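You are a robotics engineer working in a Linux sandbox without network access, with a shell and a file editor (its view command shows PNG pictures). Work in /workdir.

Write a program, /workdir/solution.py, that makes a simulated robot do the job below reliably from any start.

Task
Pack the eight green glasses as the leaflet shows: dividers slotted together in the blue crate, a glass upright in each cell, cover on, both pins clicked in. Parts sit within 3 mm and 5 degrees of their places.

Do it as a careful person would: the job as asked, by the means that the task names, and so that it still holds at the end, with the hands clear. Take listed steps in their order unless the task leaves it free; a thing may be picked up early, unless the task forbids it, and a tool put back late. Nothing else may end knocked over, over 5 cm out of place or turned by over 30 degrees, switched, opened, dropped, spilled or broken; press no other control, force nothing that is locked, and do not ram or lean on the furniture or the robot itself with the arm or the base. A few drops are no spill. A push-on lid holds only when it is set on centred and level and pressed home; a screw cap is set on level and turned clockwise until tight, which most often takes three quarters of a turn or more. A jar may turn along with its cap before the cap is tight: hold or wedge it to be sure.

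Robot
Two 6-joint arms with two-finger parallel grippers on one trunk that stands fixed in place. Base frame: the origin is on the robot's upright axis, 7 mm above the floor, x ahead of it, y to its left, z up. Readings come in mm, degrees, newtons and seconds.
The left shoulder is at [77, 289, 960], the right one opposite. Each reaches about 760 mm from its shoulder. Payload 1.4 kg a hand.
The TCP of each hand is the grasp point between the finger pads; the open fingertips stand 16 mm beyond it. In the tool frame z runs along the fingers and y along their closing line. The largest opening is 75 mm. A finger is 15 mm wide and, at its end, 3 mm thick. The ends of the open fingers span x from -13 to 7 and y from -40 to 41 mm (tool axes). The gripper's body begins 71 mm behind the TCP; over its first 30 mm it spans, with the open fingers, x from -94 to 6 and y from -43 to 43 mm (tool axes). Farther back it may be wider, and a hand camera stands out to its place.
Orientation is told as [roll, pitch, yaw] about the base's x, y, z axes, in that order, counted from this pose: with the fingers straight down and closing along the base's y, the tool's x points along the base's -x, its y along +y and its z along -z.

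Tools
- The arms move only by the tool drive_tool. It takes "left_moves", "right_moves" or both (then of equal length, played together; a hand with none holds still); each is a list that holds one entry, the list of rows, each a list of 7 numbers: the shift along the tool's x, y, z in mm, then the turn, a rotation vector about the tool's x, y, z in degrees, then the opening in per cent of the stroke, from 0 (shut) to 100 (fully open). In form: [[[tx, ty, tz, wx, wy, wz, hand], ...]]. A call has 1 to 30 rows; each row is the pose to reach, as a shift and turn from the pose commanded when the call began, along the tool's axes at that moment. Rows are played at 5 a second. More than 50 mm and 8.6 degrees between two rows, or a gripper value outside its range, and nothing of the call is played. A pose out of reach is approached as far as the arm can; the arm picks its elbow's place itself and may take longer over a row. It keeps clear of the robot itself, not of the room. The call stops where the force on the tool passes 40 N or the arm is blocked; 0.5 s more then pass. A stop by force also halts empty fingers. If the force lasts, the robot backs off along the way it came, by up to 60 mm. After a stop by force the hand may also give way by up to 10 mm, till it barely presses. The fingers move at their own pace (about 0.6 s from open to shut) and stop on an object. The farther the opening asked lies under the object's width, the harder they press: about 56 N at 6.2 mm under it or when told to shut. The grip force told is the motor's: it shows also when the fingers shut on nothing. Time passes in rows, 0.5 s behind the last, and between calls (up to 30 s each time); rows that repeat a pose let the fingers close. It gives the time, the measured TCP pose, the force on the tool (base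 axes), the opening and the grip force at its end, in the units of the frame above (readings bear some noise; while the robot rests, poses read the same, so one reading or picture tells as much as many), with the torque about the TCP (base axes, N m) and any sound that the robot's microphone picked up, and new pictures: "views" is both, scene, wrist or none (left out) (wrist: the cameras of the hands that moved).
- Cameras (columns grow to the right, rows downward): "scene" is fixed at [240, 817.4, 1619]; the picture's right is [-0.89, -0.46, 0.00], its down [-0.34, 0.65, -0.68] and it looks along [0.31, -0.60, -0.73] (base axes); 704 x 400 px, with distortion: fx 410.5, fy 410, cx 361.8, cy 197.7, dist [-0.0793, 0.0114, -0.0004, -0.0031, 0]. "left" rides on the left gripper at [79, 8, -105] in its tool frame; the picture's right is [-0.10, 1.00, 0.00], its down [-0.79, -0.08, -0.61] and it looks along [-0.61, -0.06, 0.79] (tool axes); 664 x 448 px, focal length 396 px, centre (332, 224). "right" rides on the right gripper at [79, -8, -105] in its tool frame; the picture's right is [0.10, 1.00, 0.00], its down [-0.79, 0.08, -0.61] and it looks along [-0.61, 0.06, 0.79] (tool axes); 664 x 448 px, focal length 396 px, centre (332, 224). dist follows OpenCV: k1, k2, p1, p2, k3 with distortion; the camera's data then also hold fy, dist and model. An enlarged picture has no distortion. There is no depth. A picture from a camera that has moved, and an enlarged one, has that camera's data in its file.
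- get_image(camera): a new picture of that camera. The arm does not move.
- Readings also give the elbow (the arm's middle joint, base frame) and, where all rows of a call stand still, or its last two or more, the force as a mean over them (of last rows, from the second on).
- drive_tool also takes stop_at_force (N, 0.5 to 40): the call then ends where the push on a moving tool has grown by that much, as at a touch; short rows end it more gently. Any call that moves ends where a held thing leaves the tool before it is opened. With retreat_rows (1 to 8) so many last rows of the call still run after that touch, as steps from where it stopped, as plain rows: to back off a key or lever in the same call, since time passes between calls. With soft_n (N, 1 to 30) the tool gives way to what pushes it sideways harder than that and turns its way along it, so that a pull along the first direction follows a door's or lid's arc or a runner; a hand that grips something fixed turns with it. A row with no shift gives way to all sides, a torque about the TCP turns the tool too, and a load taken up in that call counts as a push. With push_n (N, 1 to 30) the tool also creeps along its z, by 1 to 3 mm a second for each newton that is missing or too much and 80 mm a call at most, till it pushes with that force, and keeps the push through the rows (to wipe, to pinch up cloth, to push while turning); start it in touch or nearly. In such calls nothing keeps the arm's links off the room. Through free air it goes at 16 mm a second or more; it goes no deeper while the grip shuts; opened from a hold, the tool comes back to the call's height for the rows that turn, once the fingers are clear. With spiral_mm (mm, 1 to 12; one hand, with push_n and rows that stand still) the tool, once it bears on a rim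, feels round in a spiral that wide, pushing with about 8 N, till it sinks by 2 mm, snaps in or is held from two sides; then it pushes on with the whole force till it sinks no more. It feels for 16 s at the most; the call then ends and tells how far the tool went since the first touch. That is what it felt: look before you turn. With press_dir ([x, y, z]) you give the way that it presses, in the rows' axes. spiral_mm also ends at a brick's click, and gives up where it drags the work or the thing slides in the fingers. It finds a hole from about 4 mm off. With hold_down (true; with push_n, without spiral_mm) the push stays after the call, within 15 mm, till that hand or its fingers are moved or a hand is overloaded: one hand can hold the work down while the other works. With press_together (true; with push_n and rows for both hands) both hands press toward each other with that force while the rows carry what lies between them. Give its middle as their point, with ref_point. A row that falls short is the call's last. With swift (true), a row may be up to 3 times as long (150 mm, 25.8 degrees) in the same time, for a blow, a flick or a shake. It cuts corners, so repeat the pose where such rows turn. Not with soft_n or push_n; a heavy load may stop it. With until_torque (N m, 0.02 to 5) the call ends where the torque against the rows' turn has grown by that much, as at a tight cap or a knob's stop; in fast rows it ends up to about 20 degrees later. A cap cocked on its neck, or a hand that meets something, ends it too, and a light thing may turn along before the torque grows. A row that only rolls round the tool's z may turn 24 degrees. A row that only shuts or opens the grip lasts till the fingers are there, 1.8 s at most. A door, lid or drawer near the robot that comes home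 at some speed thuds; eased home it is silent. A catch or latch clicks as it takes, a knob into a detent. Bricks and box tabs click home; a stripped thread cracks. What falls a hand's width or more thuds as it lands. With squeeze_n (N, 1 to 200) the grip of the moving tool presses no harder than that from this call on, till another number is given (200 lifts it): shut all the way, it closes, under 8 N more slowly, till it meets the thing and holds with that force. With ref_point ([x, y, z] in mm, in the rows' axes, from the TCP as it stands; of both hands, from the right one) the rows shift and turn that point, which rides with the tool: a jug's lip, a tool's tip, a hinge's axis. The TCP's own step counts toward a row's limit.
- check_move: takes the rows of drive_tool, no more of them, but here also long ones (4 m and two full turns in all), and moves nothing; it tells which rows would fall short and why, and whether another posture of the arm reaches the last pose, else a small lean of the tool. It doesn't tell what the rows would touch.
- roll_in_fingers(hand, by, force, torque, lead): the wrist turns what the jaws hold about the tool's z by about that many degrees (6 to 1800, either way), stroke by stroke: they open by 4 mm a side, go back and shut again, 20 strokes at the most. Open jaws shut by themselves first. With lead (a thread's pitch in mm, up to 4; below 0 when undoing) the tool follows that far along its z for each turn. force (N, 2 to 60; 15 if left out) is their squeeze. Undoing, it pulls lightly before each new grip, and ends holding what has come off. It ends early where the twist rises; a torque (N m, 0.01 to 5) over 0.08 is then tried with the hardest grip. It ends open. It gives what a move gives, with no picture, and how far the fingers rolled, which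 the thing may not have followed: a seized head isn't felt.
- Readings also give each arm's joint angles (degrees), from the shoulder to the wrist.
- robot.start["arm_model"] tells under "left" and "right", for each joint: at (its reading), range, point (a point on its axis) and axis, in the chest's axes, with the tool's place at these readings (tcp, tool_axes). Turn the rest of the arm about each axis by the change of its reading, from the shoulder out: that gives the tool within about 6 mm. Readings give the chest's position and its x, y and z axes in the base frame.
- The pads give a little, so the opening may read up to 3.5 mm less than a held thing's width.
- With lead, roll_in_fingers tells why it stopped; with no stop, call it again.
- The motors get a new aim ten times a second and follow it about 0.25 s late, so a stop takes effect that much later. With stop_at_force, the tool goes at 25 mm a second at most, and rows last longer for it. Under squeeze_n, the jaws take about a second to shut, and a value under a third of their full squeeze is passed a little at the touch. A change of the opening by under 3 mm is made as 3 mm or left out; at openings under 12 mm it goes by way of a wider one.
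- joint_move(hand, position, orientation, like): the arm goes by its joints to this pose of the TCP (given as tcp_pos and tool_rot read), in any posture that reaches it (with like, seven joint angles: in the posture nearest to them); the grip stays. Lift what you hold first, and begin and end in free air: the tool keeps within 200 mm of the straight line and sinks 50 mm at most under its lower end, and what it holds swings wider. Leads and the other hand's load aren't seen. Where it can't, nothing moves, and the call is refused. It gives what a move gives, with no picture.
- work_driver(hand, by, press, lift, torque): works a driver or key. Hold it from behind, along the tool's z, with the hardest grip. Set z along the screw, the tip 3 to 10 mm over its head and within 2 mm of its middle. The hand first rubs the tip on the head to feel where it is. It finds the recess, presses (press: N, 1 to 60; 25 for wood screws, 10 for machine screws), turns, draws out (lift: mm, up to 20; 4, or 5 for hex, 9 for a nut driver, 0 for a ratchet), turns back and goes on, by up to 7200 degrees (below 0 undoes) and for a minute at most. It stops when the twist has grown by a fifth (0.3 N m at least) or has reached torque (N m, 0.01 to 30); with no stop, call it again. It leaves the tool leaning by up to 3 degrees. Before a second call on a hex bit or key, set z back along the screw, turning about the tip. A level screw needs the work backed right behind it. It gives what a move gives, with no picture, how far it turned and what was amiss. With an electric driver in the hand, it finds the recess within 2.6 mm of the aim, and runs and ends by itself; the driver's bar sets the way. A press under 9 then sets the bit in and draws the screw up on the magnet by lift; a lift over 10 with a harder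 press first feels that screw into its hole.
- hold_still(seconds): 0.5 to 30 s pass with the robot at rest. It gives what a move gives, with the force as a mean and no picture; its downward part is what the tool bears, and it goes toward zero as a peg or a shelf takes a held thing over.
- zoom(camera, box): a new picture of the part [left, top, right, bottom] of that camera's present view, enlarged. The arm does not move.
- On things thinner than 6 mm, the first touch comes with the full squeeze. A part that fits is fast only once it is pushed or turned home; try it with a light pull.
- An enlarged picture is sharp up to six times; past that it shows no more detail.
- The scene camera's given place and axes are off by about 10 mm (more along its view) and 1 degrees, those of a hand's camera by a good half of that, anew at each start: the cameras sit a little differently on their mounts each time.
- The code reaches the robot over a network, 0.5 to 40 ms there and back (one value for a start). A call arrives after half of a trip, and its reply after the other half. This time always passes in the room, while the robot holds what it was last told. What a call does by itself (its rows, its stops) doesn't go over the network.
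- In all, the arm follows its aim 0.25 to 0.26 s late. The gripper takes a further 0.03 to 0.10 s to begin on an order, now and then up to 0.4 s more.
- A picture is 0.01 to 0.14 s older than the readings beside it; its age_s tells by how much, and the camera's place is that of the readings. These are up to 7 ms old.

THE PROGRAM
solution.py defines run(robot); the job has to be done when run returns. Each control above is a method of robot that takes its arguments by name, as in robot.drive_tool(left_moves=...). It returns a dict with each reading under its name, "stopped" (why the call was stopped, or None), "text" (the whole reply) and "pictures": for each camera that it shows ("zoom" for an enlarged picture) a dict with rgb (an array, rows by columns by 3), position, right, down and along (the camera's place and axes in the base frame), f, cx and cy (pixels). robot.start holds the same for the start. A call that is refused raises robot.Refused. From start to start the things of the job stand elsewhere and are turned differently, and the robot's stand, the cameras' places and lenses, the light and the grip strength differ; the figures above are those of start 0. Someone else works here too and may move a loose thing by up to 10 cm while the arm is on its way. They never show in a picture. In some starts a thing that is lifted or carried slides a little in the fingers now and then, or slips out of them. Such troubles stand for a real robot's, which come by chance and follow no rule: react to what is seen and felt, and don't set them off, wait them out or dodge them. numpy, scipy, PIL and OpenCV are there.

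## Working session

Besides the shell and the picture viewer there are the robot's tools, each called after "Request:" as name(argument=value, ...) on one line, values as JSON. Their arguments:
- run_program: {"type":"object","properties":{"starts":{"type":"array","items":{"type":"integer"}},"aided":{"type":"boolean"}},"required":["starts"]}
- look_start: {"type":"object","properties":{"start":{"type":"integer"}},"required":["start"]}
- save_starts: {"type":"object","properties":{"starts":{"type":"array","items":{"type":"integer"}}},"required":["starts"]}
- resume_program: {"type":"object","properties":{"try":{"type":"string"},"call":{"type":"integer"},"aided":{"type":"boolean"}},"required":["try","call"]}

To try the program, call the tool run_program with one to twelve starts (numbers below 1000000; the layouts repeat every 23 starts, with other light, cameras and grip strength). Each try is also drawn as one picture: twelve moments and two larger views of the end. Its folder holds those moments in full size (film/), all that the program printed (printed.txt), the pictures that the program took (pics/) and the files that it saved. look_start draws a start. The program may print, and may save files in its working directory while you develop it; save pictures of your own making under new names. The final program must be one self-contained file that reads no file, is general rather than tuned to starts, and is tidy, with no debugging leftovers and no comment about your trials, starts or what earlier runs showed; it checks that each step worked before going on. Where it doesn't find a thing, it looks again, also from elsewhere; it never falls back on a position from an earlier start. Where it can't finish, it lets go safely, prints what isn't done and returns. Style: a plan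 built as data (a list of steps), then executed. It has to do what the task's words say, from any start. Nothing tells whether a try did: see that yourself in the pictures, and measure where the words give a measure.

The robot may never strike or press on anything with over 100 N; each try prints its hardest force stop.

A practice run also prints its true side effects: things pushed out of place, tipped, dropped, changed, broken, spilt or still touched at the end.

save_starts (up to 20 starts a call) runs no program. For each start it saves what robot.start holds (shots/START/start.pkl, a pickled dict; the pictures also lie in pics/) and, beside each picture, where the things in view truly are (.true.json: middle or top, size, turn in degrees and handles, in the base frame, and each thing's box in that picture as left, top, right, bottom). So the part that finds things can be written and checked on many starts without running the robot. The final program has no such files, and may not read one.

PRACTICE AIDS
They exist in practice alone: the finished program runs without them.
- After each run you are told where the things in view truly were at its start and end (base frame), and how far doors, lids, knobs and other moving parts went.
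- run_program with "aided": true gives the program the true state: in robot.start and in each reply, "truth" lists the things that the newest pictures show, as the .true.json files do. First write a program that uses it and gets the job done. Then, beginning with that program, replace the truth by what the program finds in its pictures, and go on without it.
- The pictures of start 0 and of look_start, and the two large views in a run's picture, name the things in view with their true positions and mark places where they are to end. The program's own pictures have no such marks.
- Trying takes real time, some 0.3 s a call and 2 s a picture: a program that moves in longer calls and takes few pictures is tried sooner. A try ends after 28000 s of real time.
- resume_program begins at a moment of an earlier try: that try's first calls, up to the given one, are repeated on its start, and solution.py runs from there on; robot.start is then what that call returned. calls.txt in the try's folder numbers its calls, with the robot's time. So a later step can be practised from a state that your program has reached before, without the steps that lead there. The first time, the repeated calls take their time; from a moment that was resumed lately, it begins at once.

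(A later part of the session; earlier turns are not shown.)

```bash
cd /workdir && cat src/h_scene.py src/j_run.py
```

```text
# ---------------------------------------------------------------- getting to know the scene

CRATE_POINTS = np.array([(x, y, LEDGE) for x in np.linspace(-1, 1, 7) * CRATE_LENGTH for y in (-CRATE_WIDTH, CRATE_WIDTH)])
SIDES = np.array([(0, 0, 0), (-0.35, 0, 0), (0.2, 0.3, 0), (0.2, -0.3, 0)])
SURVEY = [(340, 0), (560, 0), (560, 220), (340, 220), (320, 440), (540, 440)]
REST = {'left': forward('left', [75, 5, 100, 75, 0, 0]), 'right': forward('right', [-75, 5, 100, 75, 0, 0])}


class Scout:
    """Keeps the bench up to date with the hands' cameras."""

    def __init__(self, robot):
        self.robot = robot
        self.arms = {hand: Arm(robot, hand) for hand in HANDS}
        self.bench = Bench()
        self.busy = None

    def use(self, hand):
        """The arm that works next; the other one goes to rest."""
        arm = self.arms[hand]
        if self.busy not in (None, arm):
            self.rest(self.busy)
        self.busy = arm
        return arm

    def rest(self, arm):
        self.bench.travel(arm, arm.tool_at(backward(arm.hand, REST[arm.hand])[0]))
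        self.busy = None

    def wake(self):
        for arm in self.arms.values():
            arm.relax()
            self.rest(arm)

    def search_crate(self, arm, near=None):
        spots = [(450, 0), (450, 220), (450, -220), (350, 0), (560, 0), (400, 400), (400, -400)]
        for x, y in ([] if near is None else [near[:2, 3]]) + spots:
            picture = self.bench.look(arm, apply(shift(x, y, self.bench.table) @ spin(z=90), CRATE_POINTS), (430,))
            found = find_crate(picture, self.bench.table, self.bench.crate_shape(), 6)
            if found:
                return picture, found
        raise Trouble('the crate is not to be seen')

    def calibrate(self, arm, near=None):
        """Looks at the crate from many sides to learn where this hand and its camera truly are."""
        picture, found = self.search_crate(arm, near)
        fingers, sightings, visited, refused = False, [], [], 0
        for _ in range(30):
            if found:
                seen = inverse(picture.eye) @ found.frame
                fingers = fingers or arm.find_fingers()
                crate = levelled(found.frame)
            if found and fingers:
                sightings.append(arm.sighting(seen, found.spread))
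                crate, misses = arm.calibrate(sightings)
                if len(sightings) > 5 and misses.max() > 9:
                    del sightings[misses.argmax()]
                    refused += 1
                    if refused % 3 == 0:  # the crate has been moved meanwhile
                        sightings, crate = [], levelled(found.frame)
                elif len(sightings) == 10:
                    return crate
            visited.append(arm.joints)
            tools, joints, share, _ = self.bench.views(arm, apply(crate, CRATE_POINTS), (250, 310, 380),
                                                       leans=(0, 15, 30, 42))
            novelty = np.min([np.linalg.norm((joints - old) * [2, 1, 0.7, 1, 1, 0.4], axis=1) for old in visited], 0)
            merit = novelty + 150 * np.minimum(share, 0.85) - 0.25 * abs(joints - arm.joints).max(1)
            self.bench.travel(arm, tools[merit.argmax()])
            picture = arm.picture()
            found = fit([picture], EMPTY_CRATE, crate, (8, 8, 8, 2, 2, 2), (8, 5, 3.5, 2.5, 2.5))
            if found.share < 0.8:
                found = find_crate(picture, crate[2, 3], EMPTY_CRATE, 4)
        raise Trouble(f'the {arm.hand} arm could not be calibrated')

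    def get_ready(self):
        """Calibrates both arms and gives them one room, in which they see the crate at the same place."""
        self.wake()
        crates = {}
        for hand in HANDS:
            crates[hand] = self.calibrate(self.use(hand), crates.get('left'))
        for hand in HANDS * 2:
            now = facing(levelled(self.search_crate(self.use(hand), crates[hand])[1].frame), crates[hand])
            if np.hypot(*(apply(now, CRATE_POINTS) - apply(crates[hand], CRATE_POINTS)).T[:2]).max() < 6:
                break
            crates[hand] = now
        place = (crates['left'][:3, 3] + crates['right'][:3, 3]) / 2
        crate = pose(place, crates['left'][:3, :3]) @ spin(z=wrap(heading(crates['right']) - heading(crates['left']), 180) / 2)
        for hand, arm in self.arms.items():
            arm.room = facing(crate, crates[hand]) @ inverse(crates[hand])
        self.bench.table, self.bench.things = place[2], [Thing(CRATE, crate)]
        self.bench.unseen(place[0] + 40)
        return True

    def sweep(self, hand, height, spots):
        """Pictures of this hand's side of the bench; a spot is how far ahead, and how far beside the crate."""
        arm = self.use(hand)
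        arm.grip(0)
        for ahead, beside in spots:
            middle = (ahead, self.bench.crate.frame[1, 3] + beside * np.sign(ARM_FOOT[hand][1]), self.bench.table)
            points = lattice(*box(0.3 * height, 0.3 * height, 0, 0), 50) + middle
            if len(self.bench.views(arm, points, (height,), pixel=(0, -55))[0]):
                yield self.bench.look(arm, points, (height,), pixel=(0, -55))

    def survey(self):
        bench = self.bench
        albums = [list(self.sweep(hand, 440, SURVEY)) for hand in HANDS]
        for kind in FINDERS:
            bench.things += find(kind, albums[0] + albums[1], bench.table, bench.things)[:kind.count]
        for kind in (LONG, SHORT, COVER, GLASS):
            self.search(kind)
        bench.map_table(albums)
        return True

    def search(self, kind):
        """Looks where a thing fell, then all over the bench from nearer and nearer, till none of its kind is missing."""
        def looks():
            if kind in bench.fallen:
                points = lattice(*box(90, 90, 0, 0), 45) + [*bench.fallen[kind][:2], bench.table + 30]
                arm = self.use('left' if bench.fallen[kind][1] > 0 else 'right')
                arm.opening = STROKE
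                yield from (bench.look(arm, points, (330, 380), UP + side) for side in SIDES)
            for height, hand in itertools.product((380, 290), HANDS[::-1] if kind.round else HANDS):
                yield from self.sweep(hand, height, [(ahead, beside + height - 380) for beside in range(0, 700, 170)
                                                     for ahead in (260, 440, 620)[::1 if beside % 340 else -1]])

        bench = self.bench
        for picture in looks() if bench.missing(kind) else ():
            self.review(picture, kind)
            if not bench.missing(kind):
                break

    def review(self, picture, kind, focus=None):
        """Updates the loose things of a kind from a picture, which may have been aimed at one of them."""
        bench, unseen, new = self.bench, self.bench.loose(kind), []
        for found in find(kind, [picture], bench.table, [thing for thing in bench.things if thing not in unseen]):
            same = [thing for thing in unseen if thing.is_at(found)]
            if not same:
                new.append(found)
                continue
            unseen.remove(same[0])
            if same[0] is focus or picture.sees(found.hull).mean() > 0.9:
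                same[0].frame = found.frame
        for found in new:
            moved = [thing for thing in unseen if thing is not focus and np.linalg.norm(thing.middle - found.middle) < 130]
            if moved and not bench.missing(kind) and picture.sees(found.hull).mean() > 0.7:
                gone = max(moved, key=lambda thing: picture.sees(thing.hull).mean())
                unseen.remove(gone)
                bench.things.remove(gone)
            if bench.missing(kind):
                bench.things.append(found)
        if kind in bench.fallen and bench.missing(kind):
            rest = picture.without([thing.hull for thing in bench.things if FINDERS.get(thing.kind) is FINDERS[kind]])
            bench.things += find(kind, [rest], bench.table, bench.things, find_fallen)[:1]

    def inspect(self, arm, thing):
        """Looks closely at a loose thing and at what lies around it; tells whether it is still there."""
        bench, kind, arm.opening = self.bench, thing.kind, STROKE
        distance = 190 + 0.4 * np.ptp(kind.hull[:, 0])
        for side in np.roll(SIDES, -thing.looks, 0)[:3]:
            picture = bench.look(arm, thing.hull, (distance, distance + 50), thing.best_side(ARM_FOOT[arm.hand]) + side)
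            thing.looks += 1
            if any(map(thing.is_at, find(kind, [picture], bench.table))) or self.see_thing(arm, picture, thing, 6, 0.7):
                break
        else:
            bench.lose(thing, thing.frame)
        for other in FINDERS:
            if any(gaps(blocks_of(other, near.frame), as_balls(thing.hull)[None])[0] < 110
                   for near in bench.loose(other)) or (other, kind) == (HOLDER, PIN):
                self.review(picture, other, thing)
        return thing in bench.things

    def see_thing(self, arm, picture, thing, slack, least=0.55):
        """Updates a thing's pose from a picture; tells whether it is within `slack` mm of where it was."""
        kind = thing.kind
        if kind is CRATE or thing.seat is not None:
            return self.see_crate(arm, picture, slack, least)
        centre = pose(kind.middle)
        turns = [1.2, 1.2, 0.01] if kind.round else [0.2, 0.1, 0.4]
        aside = ring([(0, 1.4 * slack), (0, 2.4 * slack)]) @ picture.eye[:3, :3].T @ thing.frame[:3, :3]
        jumps = [pose(spot) for spot in aside] + [shift(x) for x in (-9, -5, 5, 9) if slack > 4]
        found = refit(picture, kind.centred(thing.frame), thing.frame @ centre, slack,
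                      np.array([1, 1, 1, *turns]) * slack / 2, jumps, 0.08 if slack > 4 else 0.2)
        if found.share < least or found.count < 30 * least:
            return False
        thing.frame = found.frame @ inverse(centre)
        return True

    def see_crate(self, arm, picture, slack, least=0.55):
        """Updates the crate's pose from a picture; tells whether it is within `slack` mm of where it was."""
        hulls = [apply(arm.tool @ arm.hold, arm.held.kind.opaque)] if arm.held else []
        jumps = [pose(spot) for spot in ring([(0, min(2 * slack, 9))]) if slack > 1]
        found = refit(picture.without(hulls), self.bench.crate_shape(), self.bench.crate.frame, slack,
                      np.array([1, 1, 1, 0.2, 0.2, 0.3]) * slack / 2, jumps)
        if found.share < least or found.count < 45 * least:
            return False
        self.bench.set_crate(found.frame)
        return True

    def locate_crate(self, arm):
        """Finds the crate anew, wherever it may be; gives the picture that shows it."""
        crate = self.bench.crate
        picture = self.bench.look(arm, apply(crate.frame, CRATE_POINTS), (290, 350))
        if not self.see_crate(arm, picture, 10, 0.7):
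            picture, found = self.search_crate(arm, crate.frame)
            self.bench.set_crate(found.frame)
        return picture

    def seat_seen(self, picture, thing):
        """Where the picture shows a packed thing, in the crate's frame, or None."""
        kind, crate = thing.kind, self.bench.crate.frame
        jumps = [shift(z=height) for height in (5, 12, 20, 28) if not kind.round]
        found = refit(picture, kind.seated, thing.frame, 5, kind.play, jumps)
        if found.share < 0.5 or found.count < (22 if kind is GLASS else 10):
            return None
        if kind is COVER:
            crate = shift(z=self.bench.table - crate[2, 3]) @ levelled(crate)
            crate = refit(picture, CRATE_FLANGES, crate, 4, (2, 2, 1, 0.4, 0.4, 0.7)).frame
        return inverse(crate) @ found.frame

    def confirm(self, arm, thing, picture=None):
        """Makes sure that a thing is in its seat. If it sits amiss, that is noted; if it doesn't show, it is lost."""
        def looks():
            yield from [picture] if picture else []
            for side in SIDES:
                arm.opening = STROKE
                look = self.bench.look(arm, thing.hull, (250, 300), thing.best_side(ARM_FOOT[arm.hand]) + side)
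                yield look if self.see_crate(arm, look, 7) else self.locate_crate(arm)

        seen, amiss = None, False
        for look in looks():
            seen = self.seat_seen(look, thing)
            if seen is not None:
                miss = np.linalg.norm(difference(thing.seat, seen).reshape(2, 3), axis=1).max()
                amiss = thing.kind is not PIN and miss > thing.leeway
                if look is not picture or not amiss:
                    break
        if seen is None:
            self.bench.lose(thing, thing.frame)
            raise Trouble(f'the {thing.kind.name} does not show in its seat')
        if amiss:
            thing.seat, thing.frame = seen, self.bench.crate.frame @ seen
        thing.leeway += 0.2


# ---------------------------------------------------------------- the plan
# Each step is repeated until it tells that it is done.

PLAN = [
    ('calibrate the arms', Packer.get_ready),
    ('find the parts', Packer.survey),
    ('slot the long divider into the crate', Packer.fill, LONG),
    ('slot the short dividers onto it', Packer.fill, SHORT),
    ('stand a glass in each cell', Packer.fill, GLASS),
    ('put the cover on', Packer.fill, COVER),
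    ('click both pins in', Packer.fill, PIN),
    ('take the hands away', Packer.clear_hands),
]


def perform(packer, action, *arguments):
    """Tells whether the step got done."""
    mishaps = 0
    for _ in range(36):
        try:
            if mishaps:
                packer.recover()
            if action(packer, *arguments):
                return True
            mishaps = 0
        except (Trouble, packer.robot.Refused) as trouble:
            print(trouble)
            mishaps += 1
            if mishaps == 6:
                break
    return False


def run(robot):
    packer = Packer(robot)
    for number, (_, *step) in enumerate(PLAN):
        if not perform(packer, *step):
            perform(packer, Packer.clear_hands)
            print('Not done:', '; '.join(name for name, *_ in PLAN[number:]))
            return
```

```bash
cd /workdir && cat src/i_hands.py src/e_find.py
```

```text
# ---------------------------------------------------------------- handling

# Where a thing is offered to its seat, one after the other: along the fingers' plane, across it, and turned.
OFFERS = [(0, 0, 0), (0, 0, 0), (-2.5, 0, 0), (2.5, 0, 0), (0, 2, 0), (0, -2, 0),
          (0, 0, 0), (0, 0, 0), (-2.5, 0, 0), (2.5, 0, 0), (-5, 0, 0), (5, 0, 0),
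          (0, 0, 0), (0, 0, 0.8), (0, 0, -0.8), (-2, -2, 0), (2, 2, 0), (-8, 0, 0),
          (0, 0, 0), (2, -2, 0), (-2, 2, 0), (0, -4.5, 0), (0, 4.5, 0), (8, 0, 0)]
PUSHES = (6, 10, 14, 18, 22, 26, 29, 31, 33, 33, 34, 34, 35, 35, 36, 36)  # N on a pin's head
SLIDES = [shift(x, 0, z) @ spin(y=pitch) for x, z, pitch in
          [(4, 0, 0), (-4, 0, 0), (8, 0, 0), (-8, 0, 0), (0, 4, 0), (0, 8, 0), (0, -4, 0), (0, 0, 5), (0, 0, -5),
           (0, 0, 10), (0, 0, -10), (0, 4, 5), (0, 4, -5)]]


def raised(tool, height):
    return shift(z=height) @ tool


def backed_off(tool, distance):
    """The pose from which open fingers go straight down over what they are to grip."""
    return pose(distance * unit(UP - tool[2, 1] * tool[:3, 1])) @ tool


def clicked(arm):
    return 'snap' in arm.heard or 'click' in arm.heard


class Packer(Scout):
    """Takes things, carries them and puts them into their seats."""

    def __init__(self, robot):
        super().__init__(robot)
        self.chooser = Chooser(self.bench, list(self.arms.values()))

    def see_held(self, arm, picture):
        """Measures how the thing sits in the fingers."""
        kind = arm.held.kind
        if not arm.holding:
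            raise Trouble(f'the {kind.name} has slipped out of the hand')
        shape = self.bench.crate_shape() if kind is CRATE else kind.shape
        found = refit(picture, placed(shape, arm.grasp), arm.tool, 2.5, (1.5, 0.6, 1.5, 1.8, 2, 1.8), SLIDES, 0.2)
        if found.share > 0.45 and found.count > 11:
            arm.hold = inverse(arm.tool) @ found.frame @ arm.grasp
            if found.share > 0.85:
                arm.grasp = arm.hold

    def opening(self, tool, thing, width):
        """An opening that leaves the fingers as much room outside as inside."""
        gap = gaps(self.bench.blocks([thing]), balls_at(tool[None], gripper_balls(width + SPARE)))[0]
        return width + np.clip(SPARE / 2 + gap, 5, 14)

    def take(self, arm, thing, move):
        kind = thing.kind
        hold, width = kind.holds[move.twin, move.grip], kind.widths[move.grip]
        opening, arm.opening = self.opening(thing.frame @ hold, thing, width), STROKE
        picture = self.bench.peek(arm, backed_off(thing.frame @ hold, 55), thing.hull, kind.aside)
        if not self.see_thing(arm, picture, thing, 6):
            raise Trouble(f'the {kind.name} is not where it was')
        arm.opening = opening
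        thing.shun(hold)  # until it has worked
        self.bench.travel(arm, backed_off(thing.frame @ hold, 45))
        arm.settle(backed_off(thing.frame @ hold, 30), (opening - width) / 6)
        arm.slide(thing.frame @ hold, 9)
        if np.linalg.norm(difference(arm.tool, thing.frame @ hold)[:3]) > 9:
            raise Trouble(f'the hand does not get down to the {kind.name}')
        self.pick_up(arm, thing, move, 2.5)
        thing.qualms, thing.looks = 0.0, 0

    def pick_up(self, arm, thing, move, slack):
        """Grips and lifts the thing that is between the open fingers."""
        def see_grip(picture):
            if not self.see_thing(arm, picture, thing, slack, 0.3):
                raise Trouble(f'the {kind.name} is not between the fingers')
            return thing.frame @ kind.holds[move.twin, move.grip]

        kind = thing.kind
        grip, width = kind.grips[move.grip], kind.widths[move.grip]
        arm.home_in(see_grip, 1.2)
        before = arm.tool
        for squeeze in (6, 200) if kind.round else (200,):
            arm.grip(0, squeeze_n=squeeze)
            if not max(0.45 * width, width - 4.8) < arm.width < 1.04 * width + 0.9:
                raise Trouble(f'the fingers missed the {kind.name}')
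        slip = difference(inverse(grip), inverse(before) @ thing.frame @ kind.twins[move.twin])
        arm.grasp = arm.hold = inverse(grip) @ nudge(slip * [1, 0, 1, 0, 1, 0])
        arm.held, thing.frame, thing.seat = thing, before @ arm.hold, None
        for part in self.bench.packed if kind is CRATE else ():
            part.seat = kind.twins[move.twin] @ part.seat
        self.bench.vacate(thing)
        arm.slide(raised(arm.tool, kind.lift), 16)
        self.see_held(arm, arm.picture())

    def regrip(self, arm, move):
        """Stands the held divider beside its rack and grips it anew: edge-on, a slide in the fingers hardly shows."""
        thing = arm.held
        grip = thing.kind.grips[move.grip]
        frames = np.array([levelled(thing.frame) @ shift(y=y) for y in (-14, 14)])
        frame = frames[gaps(self.bench.blocks([thing]), balls_at(frames @ grip, gripper_balls(12))).argmax()]
        arm.slide(raised(arm.tool, 35))
        self.bench.travel(arm, raised(frame @ grip, thing.kind.lift + 20))
        arm.settle(raised(frame @ grip, 45), 1.5)
        arm.slide(raised(frame @ grip, 5), 6)
        arm.held, rack, thing.frame = None, thing.frame, frame
        arm.grip(12)
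        arm.slide(frame @ grip)
        self.pick_up(arm, thing, move._replace(twin=0), 5)
        thing.frame = rack

    def let_go(self, arm):
        thing = arm.held
        thing.frame, arm.held = arm.tool @ arm.hold, None
        self.bench.set_crate(self.bench.crate.frame)
        arm.press(0)
        arm.grip(self.opening(arm.tool, thing, arm.width + 1.5))
        arm.slide(backed_off(arm.tool, 50), 16)

    def set_down(self, arm, frame):
        kind = arm.held.kind
        self.bench.travel(arm, raised(frame @ inverse(arm.hold), kind.lift))
        self.see_held(arm, arm.picture())
        arm.settle(raised(frame @ inverse(arm.hold), 20), 1.2, 16)
        arm.slide(raised(frame @ inverse(arm.hold), -6), 5)
        arm.press(2)
        self.let_go(arm)

    def over(self, arm, seat, height, offer=(0, 0, 0)):
        """The tool's pose when what it holds is so high over that seat."""
        frame = self.bench.crate.frame @ shift(z=height) @ seat
        return frame @ shift(*offer[:2]) @ spin(z=offer[2]) @ inverse(arm.hold)

    def height(self, arm, seat):
        """How high the held thing is over its seat."""
        return (inverse(self.bench.crate.frame @ seat) @ arm.tool @ arm.hold)[2, 3]

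    def approach(self, arm, seat):
        """Takes the held thing high over its seat, making sure of the crate on the way."""
        kind, crate = arm.held.kind, self.bench.crate
        for _ in range(2):
            picture = self.bench.peek(arm, self.over(arm, seat, kind.lift), apply(crate.frame, CRATE_POINTS))
            self.see_held(arm, picture)
            if self.see_crate(arm, picture, *((0.8, 0.25) if kind is COVER else (7, 0.55))):
                break
            self.locate_crate(self.use(HANDS[arm.hand == 'left']) if kind is COVER else arm)
            self.use(arm.hand)
        self.bench.travel(arm, self.over(arm, seat, kind.lift))
        arm.settle(self.over(arm, seat, kind.lift - 10), 2.5)

    def align(self, arm, seat, height, offer, within):
        """Sees the held thing and the crate in one picture, and brings the thing to that height over its seat."""
        def see_both(picture):
            self.see_held(arm, picture)
            if arm.held.kind is not COVER and not self.see_crate(arm, picture, 2, 0.4) and height > 1:
                raise Trouble('the crate is not where it was')
            return self.over(arm, seat, height, offer)

        arm.home_in(see_both, within)

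    def offer(self, arm, seat, offer):
        """Lowers the held thing gently into the mouth of its seat; tells whether it went in."""
        kind = arm.held.kind
        for height in (kind.entry + 6, kind.entry - 14, 10)[:3 if kind.entry > 20 else 1]:
            arm.slide(self.over(arm, seat, height, offer), 7)
            if self.height(arm, seat) > height + 8:
                return False
            if height > kind.entry:
                self.align(arm, seat, kind.entry + 4, offer, 1.5 if kind is GLASS else 0.8)
        if kind is GLASS:  # nothing guides it to the middle of its cell
            self.align(arm, seat, 0.8, (0.4, 0, 0), 0.6)
        else:
            arm.slide(self.over(arm, seat, -3, offer), 7)
            arm.press(4)
        return self.height(arm, seat) < {PIN: 11, COVER: 3}.get(kind, 7)

    def insert(self, arm, seat, move):
        """Offers the held thing to its seat till it goes in, lets go of it and checks how it sits."""
        thing, arm.heard, in_place = arm.held, '', False
        for count, offer in enumerate(OFFERS):
            try:
                if count and count % 6 == 0 and thing.kind in (LONG, SHORT) and not self.bench.strays(thing.kind):
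                    self.regrip(arm, move)
                if count % 3 == 0 or not in_place:
                    self.approach(arm, seat)
                if self.offer(arm, seat, offer):
                    break
                in_place = True
            except Trouble:
                in_place = False
                if not arm.holding:
                    raise
            arm.slide(raised(arm.tool, max(thing.kind.entry + 8 - self.height(arm, seat), 8)))
        else:
            raise Trouble(f'the {thing.kind.name} does not go into its seat')
        self.let_go(arm)
        thing.seat, thing.clicked = seat, clicked(arm)
        self.bench.set_crate(self.bench.crate.frame)
        self.confirm(arm, thing)

    def click_in(self, pin):
        """Presses with the shut fingertips on the head of a pin that stands in its hole, till it clicks."""
        def see_head(look):
            if not self.see_crate(arm, look, 2, 0.3):
                raise Trouble('the crate is not where it was')
            return raised(pin.frame @ touch, 13)

        bench = self.bench
        which, touch = self.chooser.push(pin)
        arm = self.use(HANDS[which])
        arm.opening = STROKE
        picture = bench.peek(arm, raised(pin.frame @ touch, 45), np.r_[pin.hull, apply(bench.crate.frame, CRATE_POINTS)])
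        if not self.see_crate(arm, picture, 7):
            picture = self.locate_crate(arm)
        self.confirm(arm, pin, picture)
        arm.opening, arm.heard = 0, ''
        bench.travel(arm, raised(pin.frame @ touch, 30))
        arm.slide(raised(pin.frame @ touch, 16))
        arm.home_in(see_head, 0.8)
        arm.slide(pin.frame @ touch, 5)
        with contextlib.suppress(Trouble):  # as the pin snaps home, the hand may be stopped
            for force in PUSHES:
                arm.press(force)
                if clicked(arm) or np.hypot(*(arm.tool - pin.frame @ touch)[:2, 3]) > 9 + force / 4:
                    break
            arm.press(4)
        pin.clicked = clicked(arm)
        arm.slide(raised(arm.tool, 40))

    def carry(self, kind):
        """Brings one thing of this kind into a seat, if need be by way of stopovers at which it is gripped anew."""
        bench = self.bench
        thing, seat = self.chooser.next_of(kind)
        for _ in range(4):
            goal = bench.crate.frame @ seat
            if thing.seat is None and not self.inspect(self.use(self.chooser.likely_hand(thing, goal)), thing):
                break
            move, frame = self.chooser.route(thing, goal)
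            arm = self.use(HANDS[move.arm])
            if kind is COVER:  # it will veil the crate, so that is measured beforehand
                tool = raised(goal @ kind.holds[move.goal_twin, move.grip], kind.lift)
                if not self.see_crate(arm, bench.peek(arm, tool, apply(bench.crate.frame, CRATE_POINTS)), 7):
                    self.locate_crate(arm)
                    break
            self.take(arm, thing, move)
            if frame is goal:
                self.insert(arm, seat @ kind.twins[move.goal_twin], move)
                break
            self.set_down(arm, frame @ kind.twins[move.goal_twin])

    def move_crate(self):
        """Moves the crate, while it is still light, to where it is easier to pack; tells whether that was needed."""
        bench = self.bench
        better = not any(thing.kind is GLASS for thing in bench.packed) and self.chooser.crate_move()
        if better:
            move, frame = better
            arm = self.use(HANDS[move.arm])
            before = bench.crate.frame
            self.locate_crate(arm)
            if np.linalg.norm(difference(before, bench.crate.frame)) < 8:
                self.take(arm, bench.crate, move)
                self.set_down(arm, frame @ CRATE.twins[move.goal_twin])
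                self.locate_crate(arm)
        return bool(better)

    def fill(self, kind):
        """One more step toward having a thing in each seat of its kind; tells whether all are seen to be there."""
        bench = self.bench
        proud = [pin for pin in bench.packed if pin.kind is PIN and not pin.clicked]
        if proud:
            self.click_in(proud[0])
        elif bench.vacant(kind):
            self.search(kind)
            if not self.move_crate():
                self.carry(kind)
        else:
            picture = self.locate_crate(self.busy)
            for thing in bench.of(kind) if kind.round else ():
                self.confirm(self.busy, thing, picture)
            return not bench.vacant(kind)
        return False

    def recover(self):
        """Frees the working hand after a mishap: what it still holds goes back to where it was taken from."""
        arm = self.busy
        if arm is None:
            return
        if not arm.holding:
            if arm.held:
                self.bench.lose(arm.held, arm.tool @ arm.hold)
                self.robot.hold_still(seconds=4)
            arm.held = None
            arm.grip(min(max(arm.width + 6, 12), STROKE))
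        if arm.tool[2, 3] < self.bench.table + 150:
            arm.slide(raised(arm.tool, 45))
        if arm.held:
            self.set_down(arm, arm.held.frame)

    def clear_hands(self):
        if self.busy and self.busy.held:
            self.recover()
        for arm in self.arms.values():
            self.rest(arm)
        return True

# ---------------------------------------------------------------- finding things

class Grid:
    """Level cells over the reach of the arms."""

    def __init__(self, cell):
        self.cell, self.corner = cell, np.array([100.0, -900.0])
        self.xy = np.stack(np.meshgrid(np.arange(100, 920, cell), np.arange(-900, 900, cell), indexing='ij'), -1)

    def level(self, height):
        return np.concatenate([self.xy, np.full(self.xy.shape[:2] + (1,), height)], -1).astype(np.float32)

    def at(self, values, points):
        cells = (np.asarray(points)[..., :2] - self.corner) / self.cell
        return sample(values.astype(np.float32), cells[..., ::-1])

    def flatten(self, picture, image, height):
        """The image as it would lie on a level plane, and where that plane is seen."""
        local = inverse(picture.eye)
        lens = np.array([[picture.focal, 0, picture.centre[0]], [0, picture.focal, picture.centre[1]], [0, 0, 1]])
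        warp = lens @ np.c_[local[:3, 1] * self.cell, local[:3, 0] * self.cell, apply(local, [*self.corner, height])]
        flat, seen = (cv2.warpPerspective(np.float32(source), warp, self.xy.shape[1::-1],
                                          flags=cv2.WARP_INVERSE_MAP | cv2.INTER_LINEAR)
                      for source in (image, picture.clear))
        seen *= apply(local, self.level(height))[..., 2] > 0
        return flat * seen, seen


COARSE, FINE = Grid(4.0), Grid(2.0)


def best_fit(fits, enough):
    """The best of these fits, or the first that is good enough."""
    best = None
    for found in fits:
        if best is None or found.share > best.share:
            best = found
        if best.share > enough:
            break
    return best


def find_crate(picture, table, shape, slack):
    """The best fit of the crate; `slack` is how many degrees the camera may be off."""
    blue, seen = COARSE.flatten(picture, mask(picture, 'blue'), table + 30)
    votes = blue - 0.4 * seen
    spots = np.stack(np.meshgrid(*[np.arange(-50, 51) * COARSE.cell] * 2, indexing='ij'), -1)
    guesses = []
    for yaw in range(0, 180, 6):
        beyond = (abs(spots @ turn((0, 0, yaw))[:2, :2]) - [CRATE_LENGTH, CRATE_WIDTH]).max(-1)
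        score = cv2.filter2D(votes, -1, np.float32(2 * (beyond < 0)) - (beyond < 16), borderType=cv2.BORDER_CONSTANT)
        best = np.unravel_index(score.argmax(), score.shape)
        guesses.append((score[best], shift(*COARSE.xy[best], table) @ spin(z=yaw)))
    score, guess = max(guesses, key=lambda pair: pair[0])
    if score < 400:
        return None
    toward = unit(picture.eye[:3, 3] - guess[:3, 3])
    freedom = (40, 40, 40, slack, slack, 10)
    starts = (pose(nearer * toward) @ guess @ shift(along) @ spin(z=yaw)
              for yaw, nearer, along in itertools.product((0, -5, 5), (0, -22, 22), (0, -18, 18)))
    found = best_fit((fit([picture], shape, guess, freedom, (20, 14, 10, 7, 5, 3.5, 2.5, 2.5), start)
                      for start in starts), 0.86)
    return found if found.share > 0.72 and found.count > 90 else None


def footprint(picture, image, heights):
    """The cells over which the image is set at all these heights, as far as they are seen."""
    layers = [FINE.flatten(picture, image, height) for height in heights]
    return (np.all([(flat > 0.5) | (seen < 0.9) for flat, seen in layers], 0)
            & (np.sum([flat > 0.5 for flat, _ in layers], 0) > len(heights) / 2)).astype(np.uint8)


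def patches(cells, least):
    """Middle, heading, length and width of each patch of at least this many cells."""
    count, labels, sizes, _ = cv2.connectedComponentsWithStats(cells)
    for label in range(1, count):
        if sizes[label, cv2.CC_STAT_AREA] >= least:
            middle, (a, b), angle = cv2.minAreaRect(np.float32(FINE.xy[labels == label]))
            yield middle, angle if a > b else angle + 90, max(a, b), min(a, b)


def find_dividers(kind, picture, table):
    yellow = cv2.dilate(mask(picture, 'yellow'), np.ones((3, 3)))
    cells = cv2.dilate(footprint(picture, yellow, table + BOARD + np.array([12, 24, 36])), np.ones((5, 5)))
    length = 2 * kind.hull[:, 0].max()
    for middle, yaw, seen, _ in patches(cells, 120):
        if 0.55 * length < seen < length + 45:
            guess = shift(*middle, table + BOARD) @ spin(z=yaw)
            yield best_fit((fit([picture], kind.shape, guess @ shift(side * (seen - 8 - length) / 2),
                                (10, 8, 3, 1.5, 0.7, 4)) for side in (0, -1, 1)), 0.85)


def find_covers(kind, picture, table):
    cells = footprint(picture, mask(picture, 'blue'), table + BOARD + np.array([47, 53, 59]))
    for middle, yaw, length, width in patches(cells, 60):
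        if 45 < length < 100 and width < 36:
            guess = shift(*middle, table + BOARD) @ spin(z=yaw)
            turns = [(0, 0, 0), (0, 0, -5), (0, 0, 5), (14, 0, 0), (-14, 0, 0), (0, 8, 0), (0, -8, 0)]
            yield best_fit((fit([picture], kind.shape, guess @ shift(z=53) @ spin(*off) @ shift(z=-53),
                                (8, 8, 5, 2, 2, 6), (16, 11, 7, 4, 2.5)) for off in turns), 0.8)


def find_glasses(kind, picture, table):
    outlines, _ = cv2.findContours(cv2.morphologyEx(mask(picture, 'green'), cv2.MORPH_CLOSE, np.ones((9, 9))),
                                   cv2.RETR_EXTERNAL, cv2.CHAIN_APPROX_SIMPLE)
    green = cv2.drawContours(np.zeros_like(picture.clear), outlines, -1, 1, -1)
    tint = picture.colours(np.stack(np.meshgrid(*map(np.arange, green.shape[::-1])), -1))[..., 3]
    ridge = cv2.GaussianBlur(np.clip(cv2.morphologyEx(cv2.GaussianBlur(tint, (0, 0), 0.8), cv2.MORPH_TOPHAT,
                                                      np.ones((7, 7))) / 14 - 0.3, 0, 1), (0, 0), 1.5)
    depth = cv2.GaussianBlur(cv2.distanceTransform(footprint(picture, green, table + np.array([20, 40, 60])),
                                                   cv2.DIST_L2, 5), (0, 0), 1.5) * FINE.cell
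    leans = [shift(z=33 + lift) for lift in (BOARD, 0)]
    leans += [shift(z=38) @ spin(z=way) @ spin(y=lean) for lean in (11, 22) for way in range(0, 360, 30)]
    leans = np.array(leans) @ shift(z=-33)
    rims, bodies = (np.array([apply(lean, points) for lean in leans]) for points in (GLASS_RIM.points, ring([(10, 15)])))
    for cell in np.argwhere((depth > 10) & (depth >= ndimage.maximum_filter(depth, 19))):
        feet = lattice(*box(20, 20, 0, 0), 2) + [*FINE.xy[tuple(cell)], table]
        score = sum(weight * sample(image, picture.project(points + feet[:, None, None])).mean(2)
                    for weight, image, points in ((1, ridge, rims), (0.2, green, bodies)))
        picks = [score[:, :2].max(0).argmax(), *2 + np.argsort(-score[:, 2:].max(0))]
        fits = ((k > 1, fit([picture], kind.shape, pose(feet[score[:, k].argmax()]) @ leans[k],
                            (7, 7, 3, 8, 8, 1) if k > 1 else (5, 5, 4, 1, 1, 1), (6, 4, 2.5, 2.5))) for k in picks)
        yield best_fit((found._replace(share=found.share - 0.03 * leaning) for leaning, found in fits), 0.8)


PIN_CORE = ring([(2, 2), (9, 2), (40, 9)])


def find_pins(kind, picture, table):
    red = cv2.morphologyEx(mask(picture, 'red'), cv2.MORPH_OPEN, np.ones((3, 3))) * picture.clear
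    count, _, sizes, centres = cv2.connectedComponentsWithStats(red)
    for area, ray in zip(sizes[1:, cv2.CC_STAT_AREA], picture.rays(centres[1:])):
        def place(height):
            return picture.eye[:3, 3] + ray * (table + height - picture.eye[2, 3]) / ray[2]

        scale = picture.focal / np.linalg.norm(place(20) - picture.eye[:3, 3])
        if ray[2] < -0.3 and 200 < area / scale ** 2 < 1500:
            lying = [pose(place(15)) @ spin(z=way) @ spin(y=87) for way in range(0, 360, 12)]
            lying.sort(key=lambda guess: -sample(red, picture.project(apply(guess @ shift(z=-27), PIN_CORE))).mean())
            guesses = [(guess, (4, 5, 5, 10, 2, 1), [spin(y=slant) for slant in (-32, -16, 16, 32)]) for guess in lying[:2]]
            guesses.append((pose(place(31)), (5, 5, 5, 2, 2, 1), []))
            found = best_fit((refit(picture, placed(kind.shape, shift(z=-27)), guess, 5, *rest)
                              for guess, *rest in guesses), 0.95)
            yield found._replace(frame=found.frame @ shift(z=-27))


def find_holders(kind, picture, table):
    """The holder shows by its two holes, each of them dark or with a pin standing in it."""
    bright, seen = FINE.flatten(picture, cv2.log(cv2.GaussianBlur(as_float(picture).max(-1), (0, 0), 1) + 10),
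                                table + BOARD + HOLDER_SIZE[2])
    dark = cv2.morphologyEx(bright, cv2.MORPH_BLACKHAT, np.ones((8, 8))) * (seen > 0.99) > 0.3
    holes = [middle for middle, _, length, width in patches(np.uint8(dark), 6) if length < 12 and width > 3.5]
    holes += [pin.frame[:2, 3] for pin in find_pins(PIN, picture, table) if tilt(pin.frame) < 20]
    for a, b in itertools.combinations(np.array(holes), 2):
        if abs(np.linalg.norm(b - a) - 2 * HOLDER_HOLE) < 5:
            guess = shift(*(a + b) / 2, table + BOARD) @ spin(z=math.degrees(math.atan2(*(b - a)[::-1])))
            yield fit([picture], kind.shape, guess, (3, 3, 2, 1, 1, 3), (5, 3, 2.5))


FINDERS = {LONG: find_dividers, SHORT: find_dividers, COVER: find_covers, GLASS: find_glasses, PIN: find_pins,
           HOLDER: find_holders}


def stances(kind):
    """Ways in which a fallen thing may rest, by slant and heading, and how unusual each slant is."""
    if kind.round:
        slants = [(spin(y=lean), lean not in (0, 87, 180)) for lean in (0, 25, 45, 60, 75, 87, 100, 120, 150, 180)]
    else:
        slants = [(spin(y=pitch) @ spin(x=roll), bool(pitch) + bool(roll % 90))
                  for pitch in (0, 10, 22, 40) for roll in range(0, 360 if pitch else 181, 15)]
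    ways = np.array([spin(z=way) for way in range(0, 360, 10 if kind.round else 4)])
    return np.array([ways @ slant for slant, _ in slants]), np.array([[odd] for _, odd in slants])


def match_outline(kind, picture, table, outline):
    """The frames of the thing's middle at which it best fills this outline."""
    turns, odd = stances(kind)
    points = kind.hull if kind.round else corners(*kind.bulk[0])
    points = (points - kind.middle) @ turns[..., :3, :3].swapaxes(2, 3)
    ways, eye = circle(0, 1, 1, ANY, 16).points[:, :2].T, picture.eye[:3, 3]
    extent = (outline @ ways).max(0)
    costs, places = [], []
    for level in (0, BOARD, 22, 36, 49, 63, 77):
        pixels = np.tile(ways @ extent / 8, turns.shape[:2] + (1,))
        for _ in range(2):
            rays = picture.rays(pixels)
            place = eye + rays * (table + level - points[..., 2:].min(2) - eye[2]) / np.minimum(rays[..., 2:], -0.2)
            lack = extent - (picture.project(points + place[:, :, None]) @ ways).max(2)
            pixels += lack @ ways.T / 8
        costs.append(np.mean(np.where(lack > 0, lack, -0.5 * lack), -1) * (1 + 0.15 * odd) + 0.3 * odd)
        places.append(place)
    levels, costs = np.argmin(costs, 0), np.min(costs, 0)
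    picks = [(slant, costs[slant].argmin() - back) for slant in np.argsort(costs.min(1))[:8]
             for back in (0, turns.shape[1] // 2)]
    return [pose(places[levels[pick]][pick]) @ turns[pick] for pick in picks]


def find_fallen(kind, picture, table):
    """Finds a thing also where it has fallen over or rests on something."""
    for level in (0, -BOARD, 20, 40, 66) if kind in (GLASS, COVER) else (0,):
        yield from FINDERS[kind](kind, picture, table + level)
    patch = cv2.morphologyEx(mask(picture, kind.colour) * picture.clear, cv2.MORPH_OPEN, np.ones((3, 3)))
    outlines, _ = cv2.findContours(cv2.morphologyEx(patch, cv2.MORPH_CLOSE, np.ones((19, 19))),
                                   cv2.RETR_EXTERNAL, cv2.CHAIN_APPROX_SIMPLE)
    for outline in sorted(outlines, key=cv2.contourArea)[-4:]:
        if cv2.contourArea(outline) > 400 and kind is not COVER:
            found = best_fit((refit(picture, kind.centred(guess), guess, 5, (5, 5, 5, 5, 5, 5))
                              for guess in match_outline(kind, picture, table, outline[:, 0])), 0.97)
            yield found._replace(frame=found.frame @ pose(-kind.middle), share=found.share - 0.08)


def find(kind, pictures, table, known=(), finder=None):
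    """The things of this kind that the pictures show besides the known ones, the surest first."""
    scored = []
    for picture in pictures:
        for found in (finder or FINDERS[kind])(kind, picture, table):
            seen = picture.sees(apply(found.frame, kind.hull)).mean()
            if found.share > 0.55 and found.count > 24 and seen > 0.45:
                scored.append((found.share + 0.5 * seen, found.frame))
    things = [thing for thing in known if FINDERS.get(thing.kind) is FINDERS[kind]]
    for _, frame in sorted(scored, key=lambda pair: -pair[0]):
        thing = Thing(kind, frame)
        if not any(other.contains(thing.middle) for other in things):
            things.append(thing)
    return [thing for thing in things if thing not in known]
```

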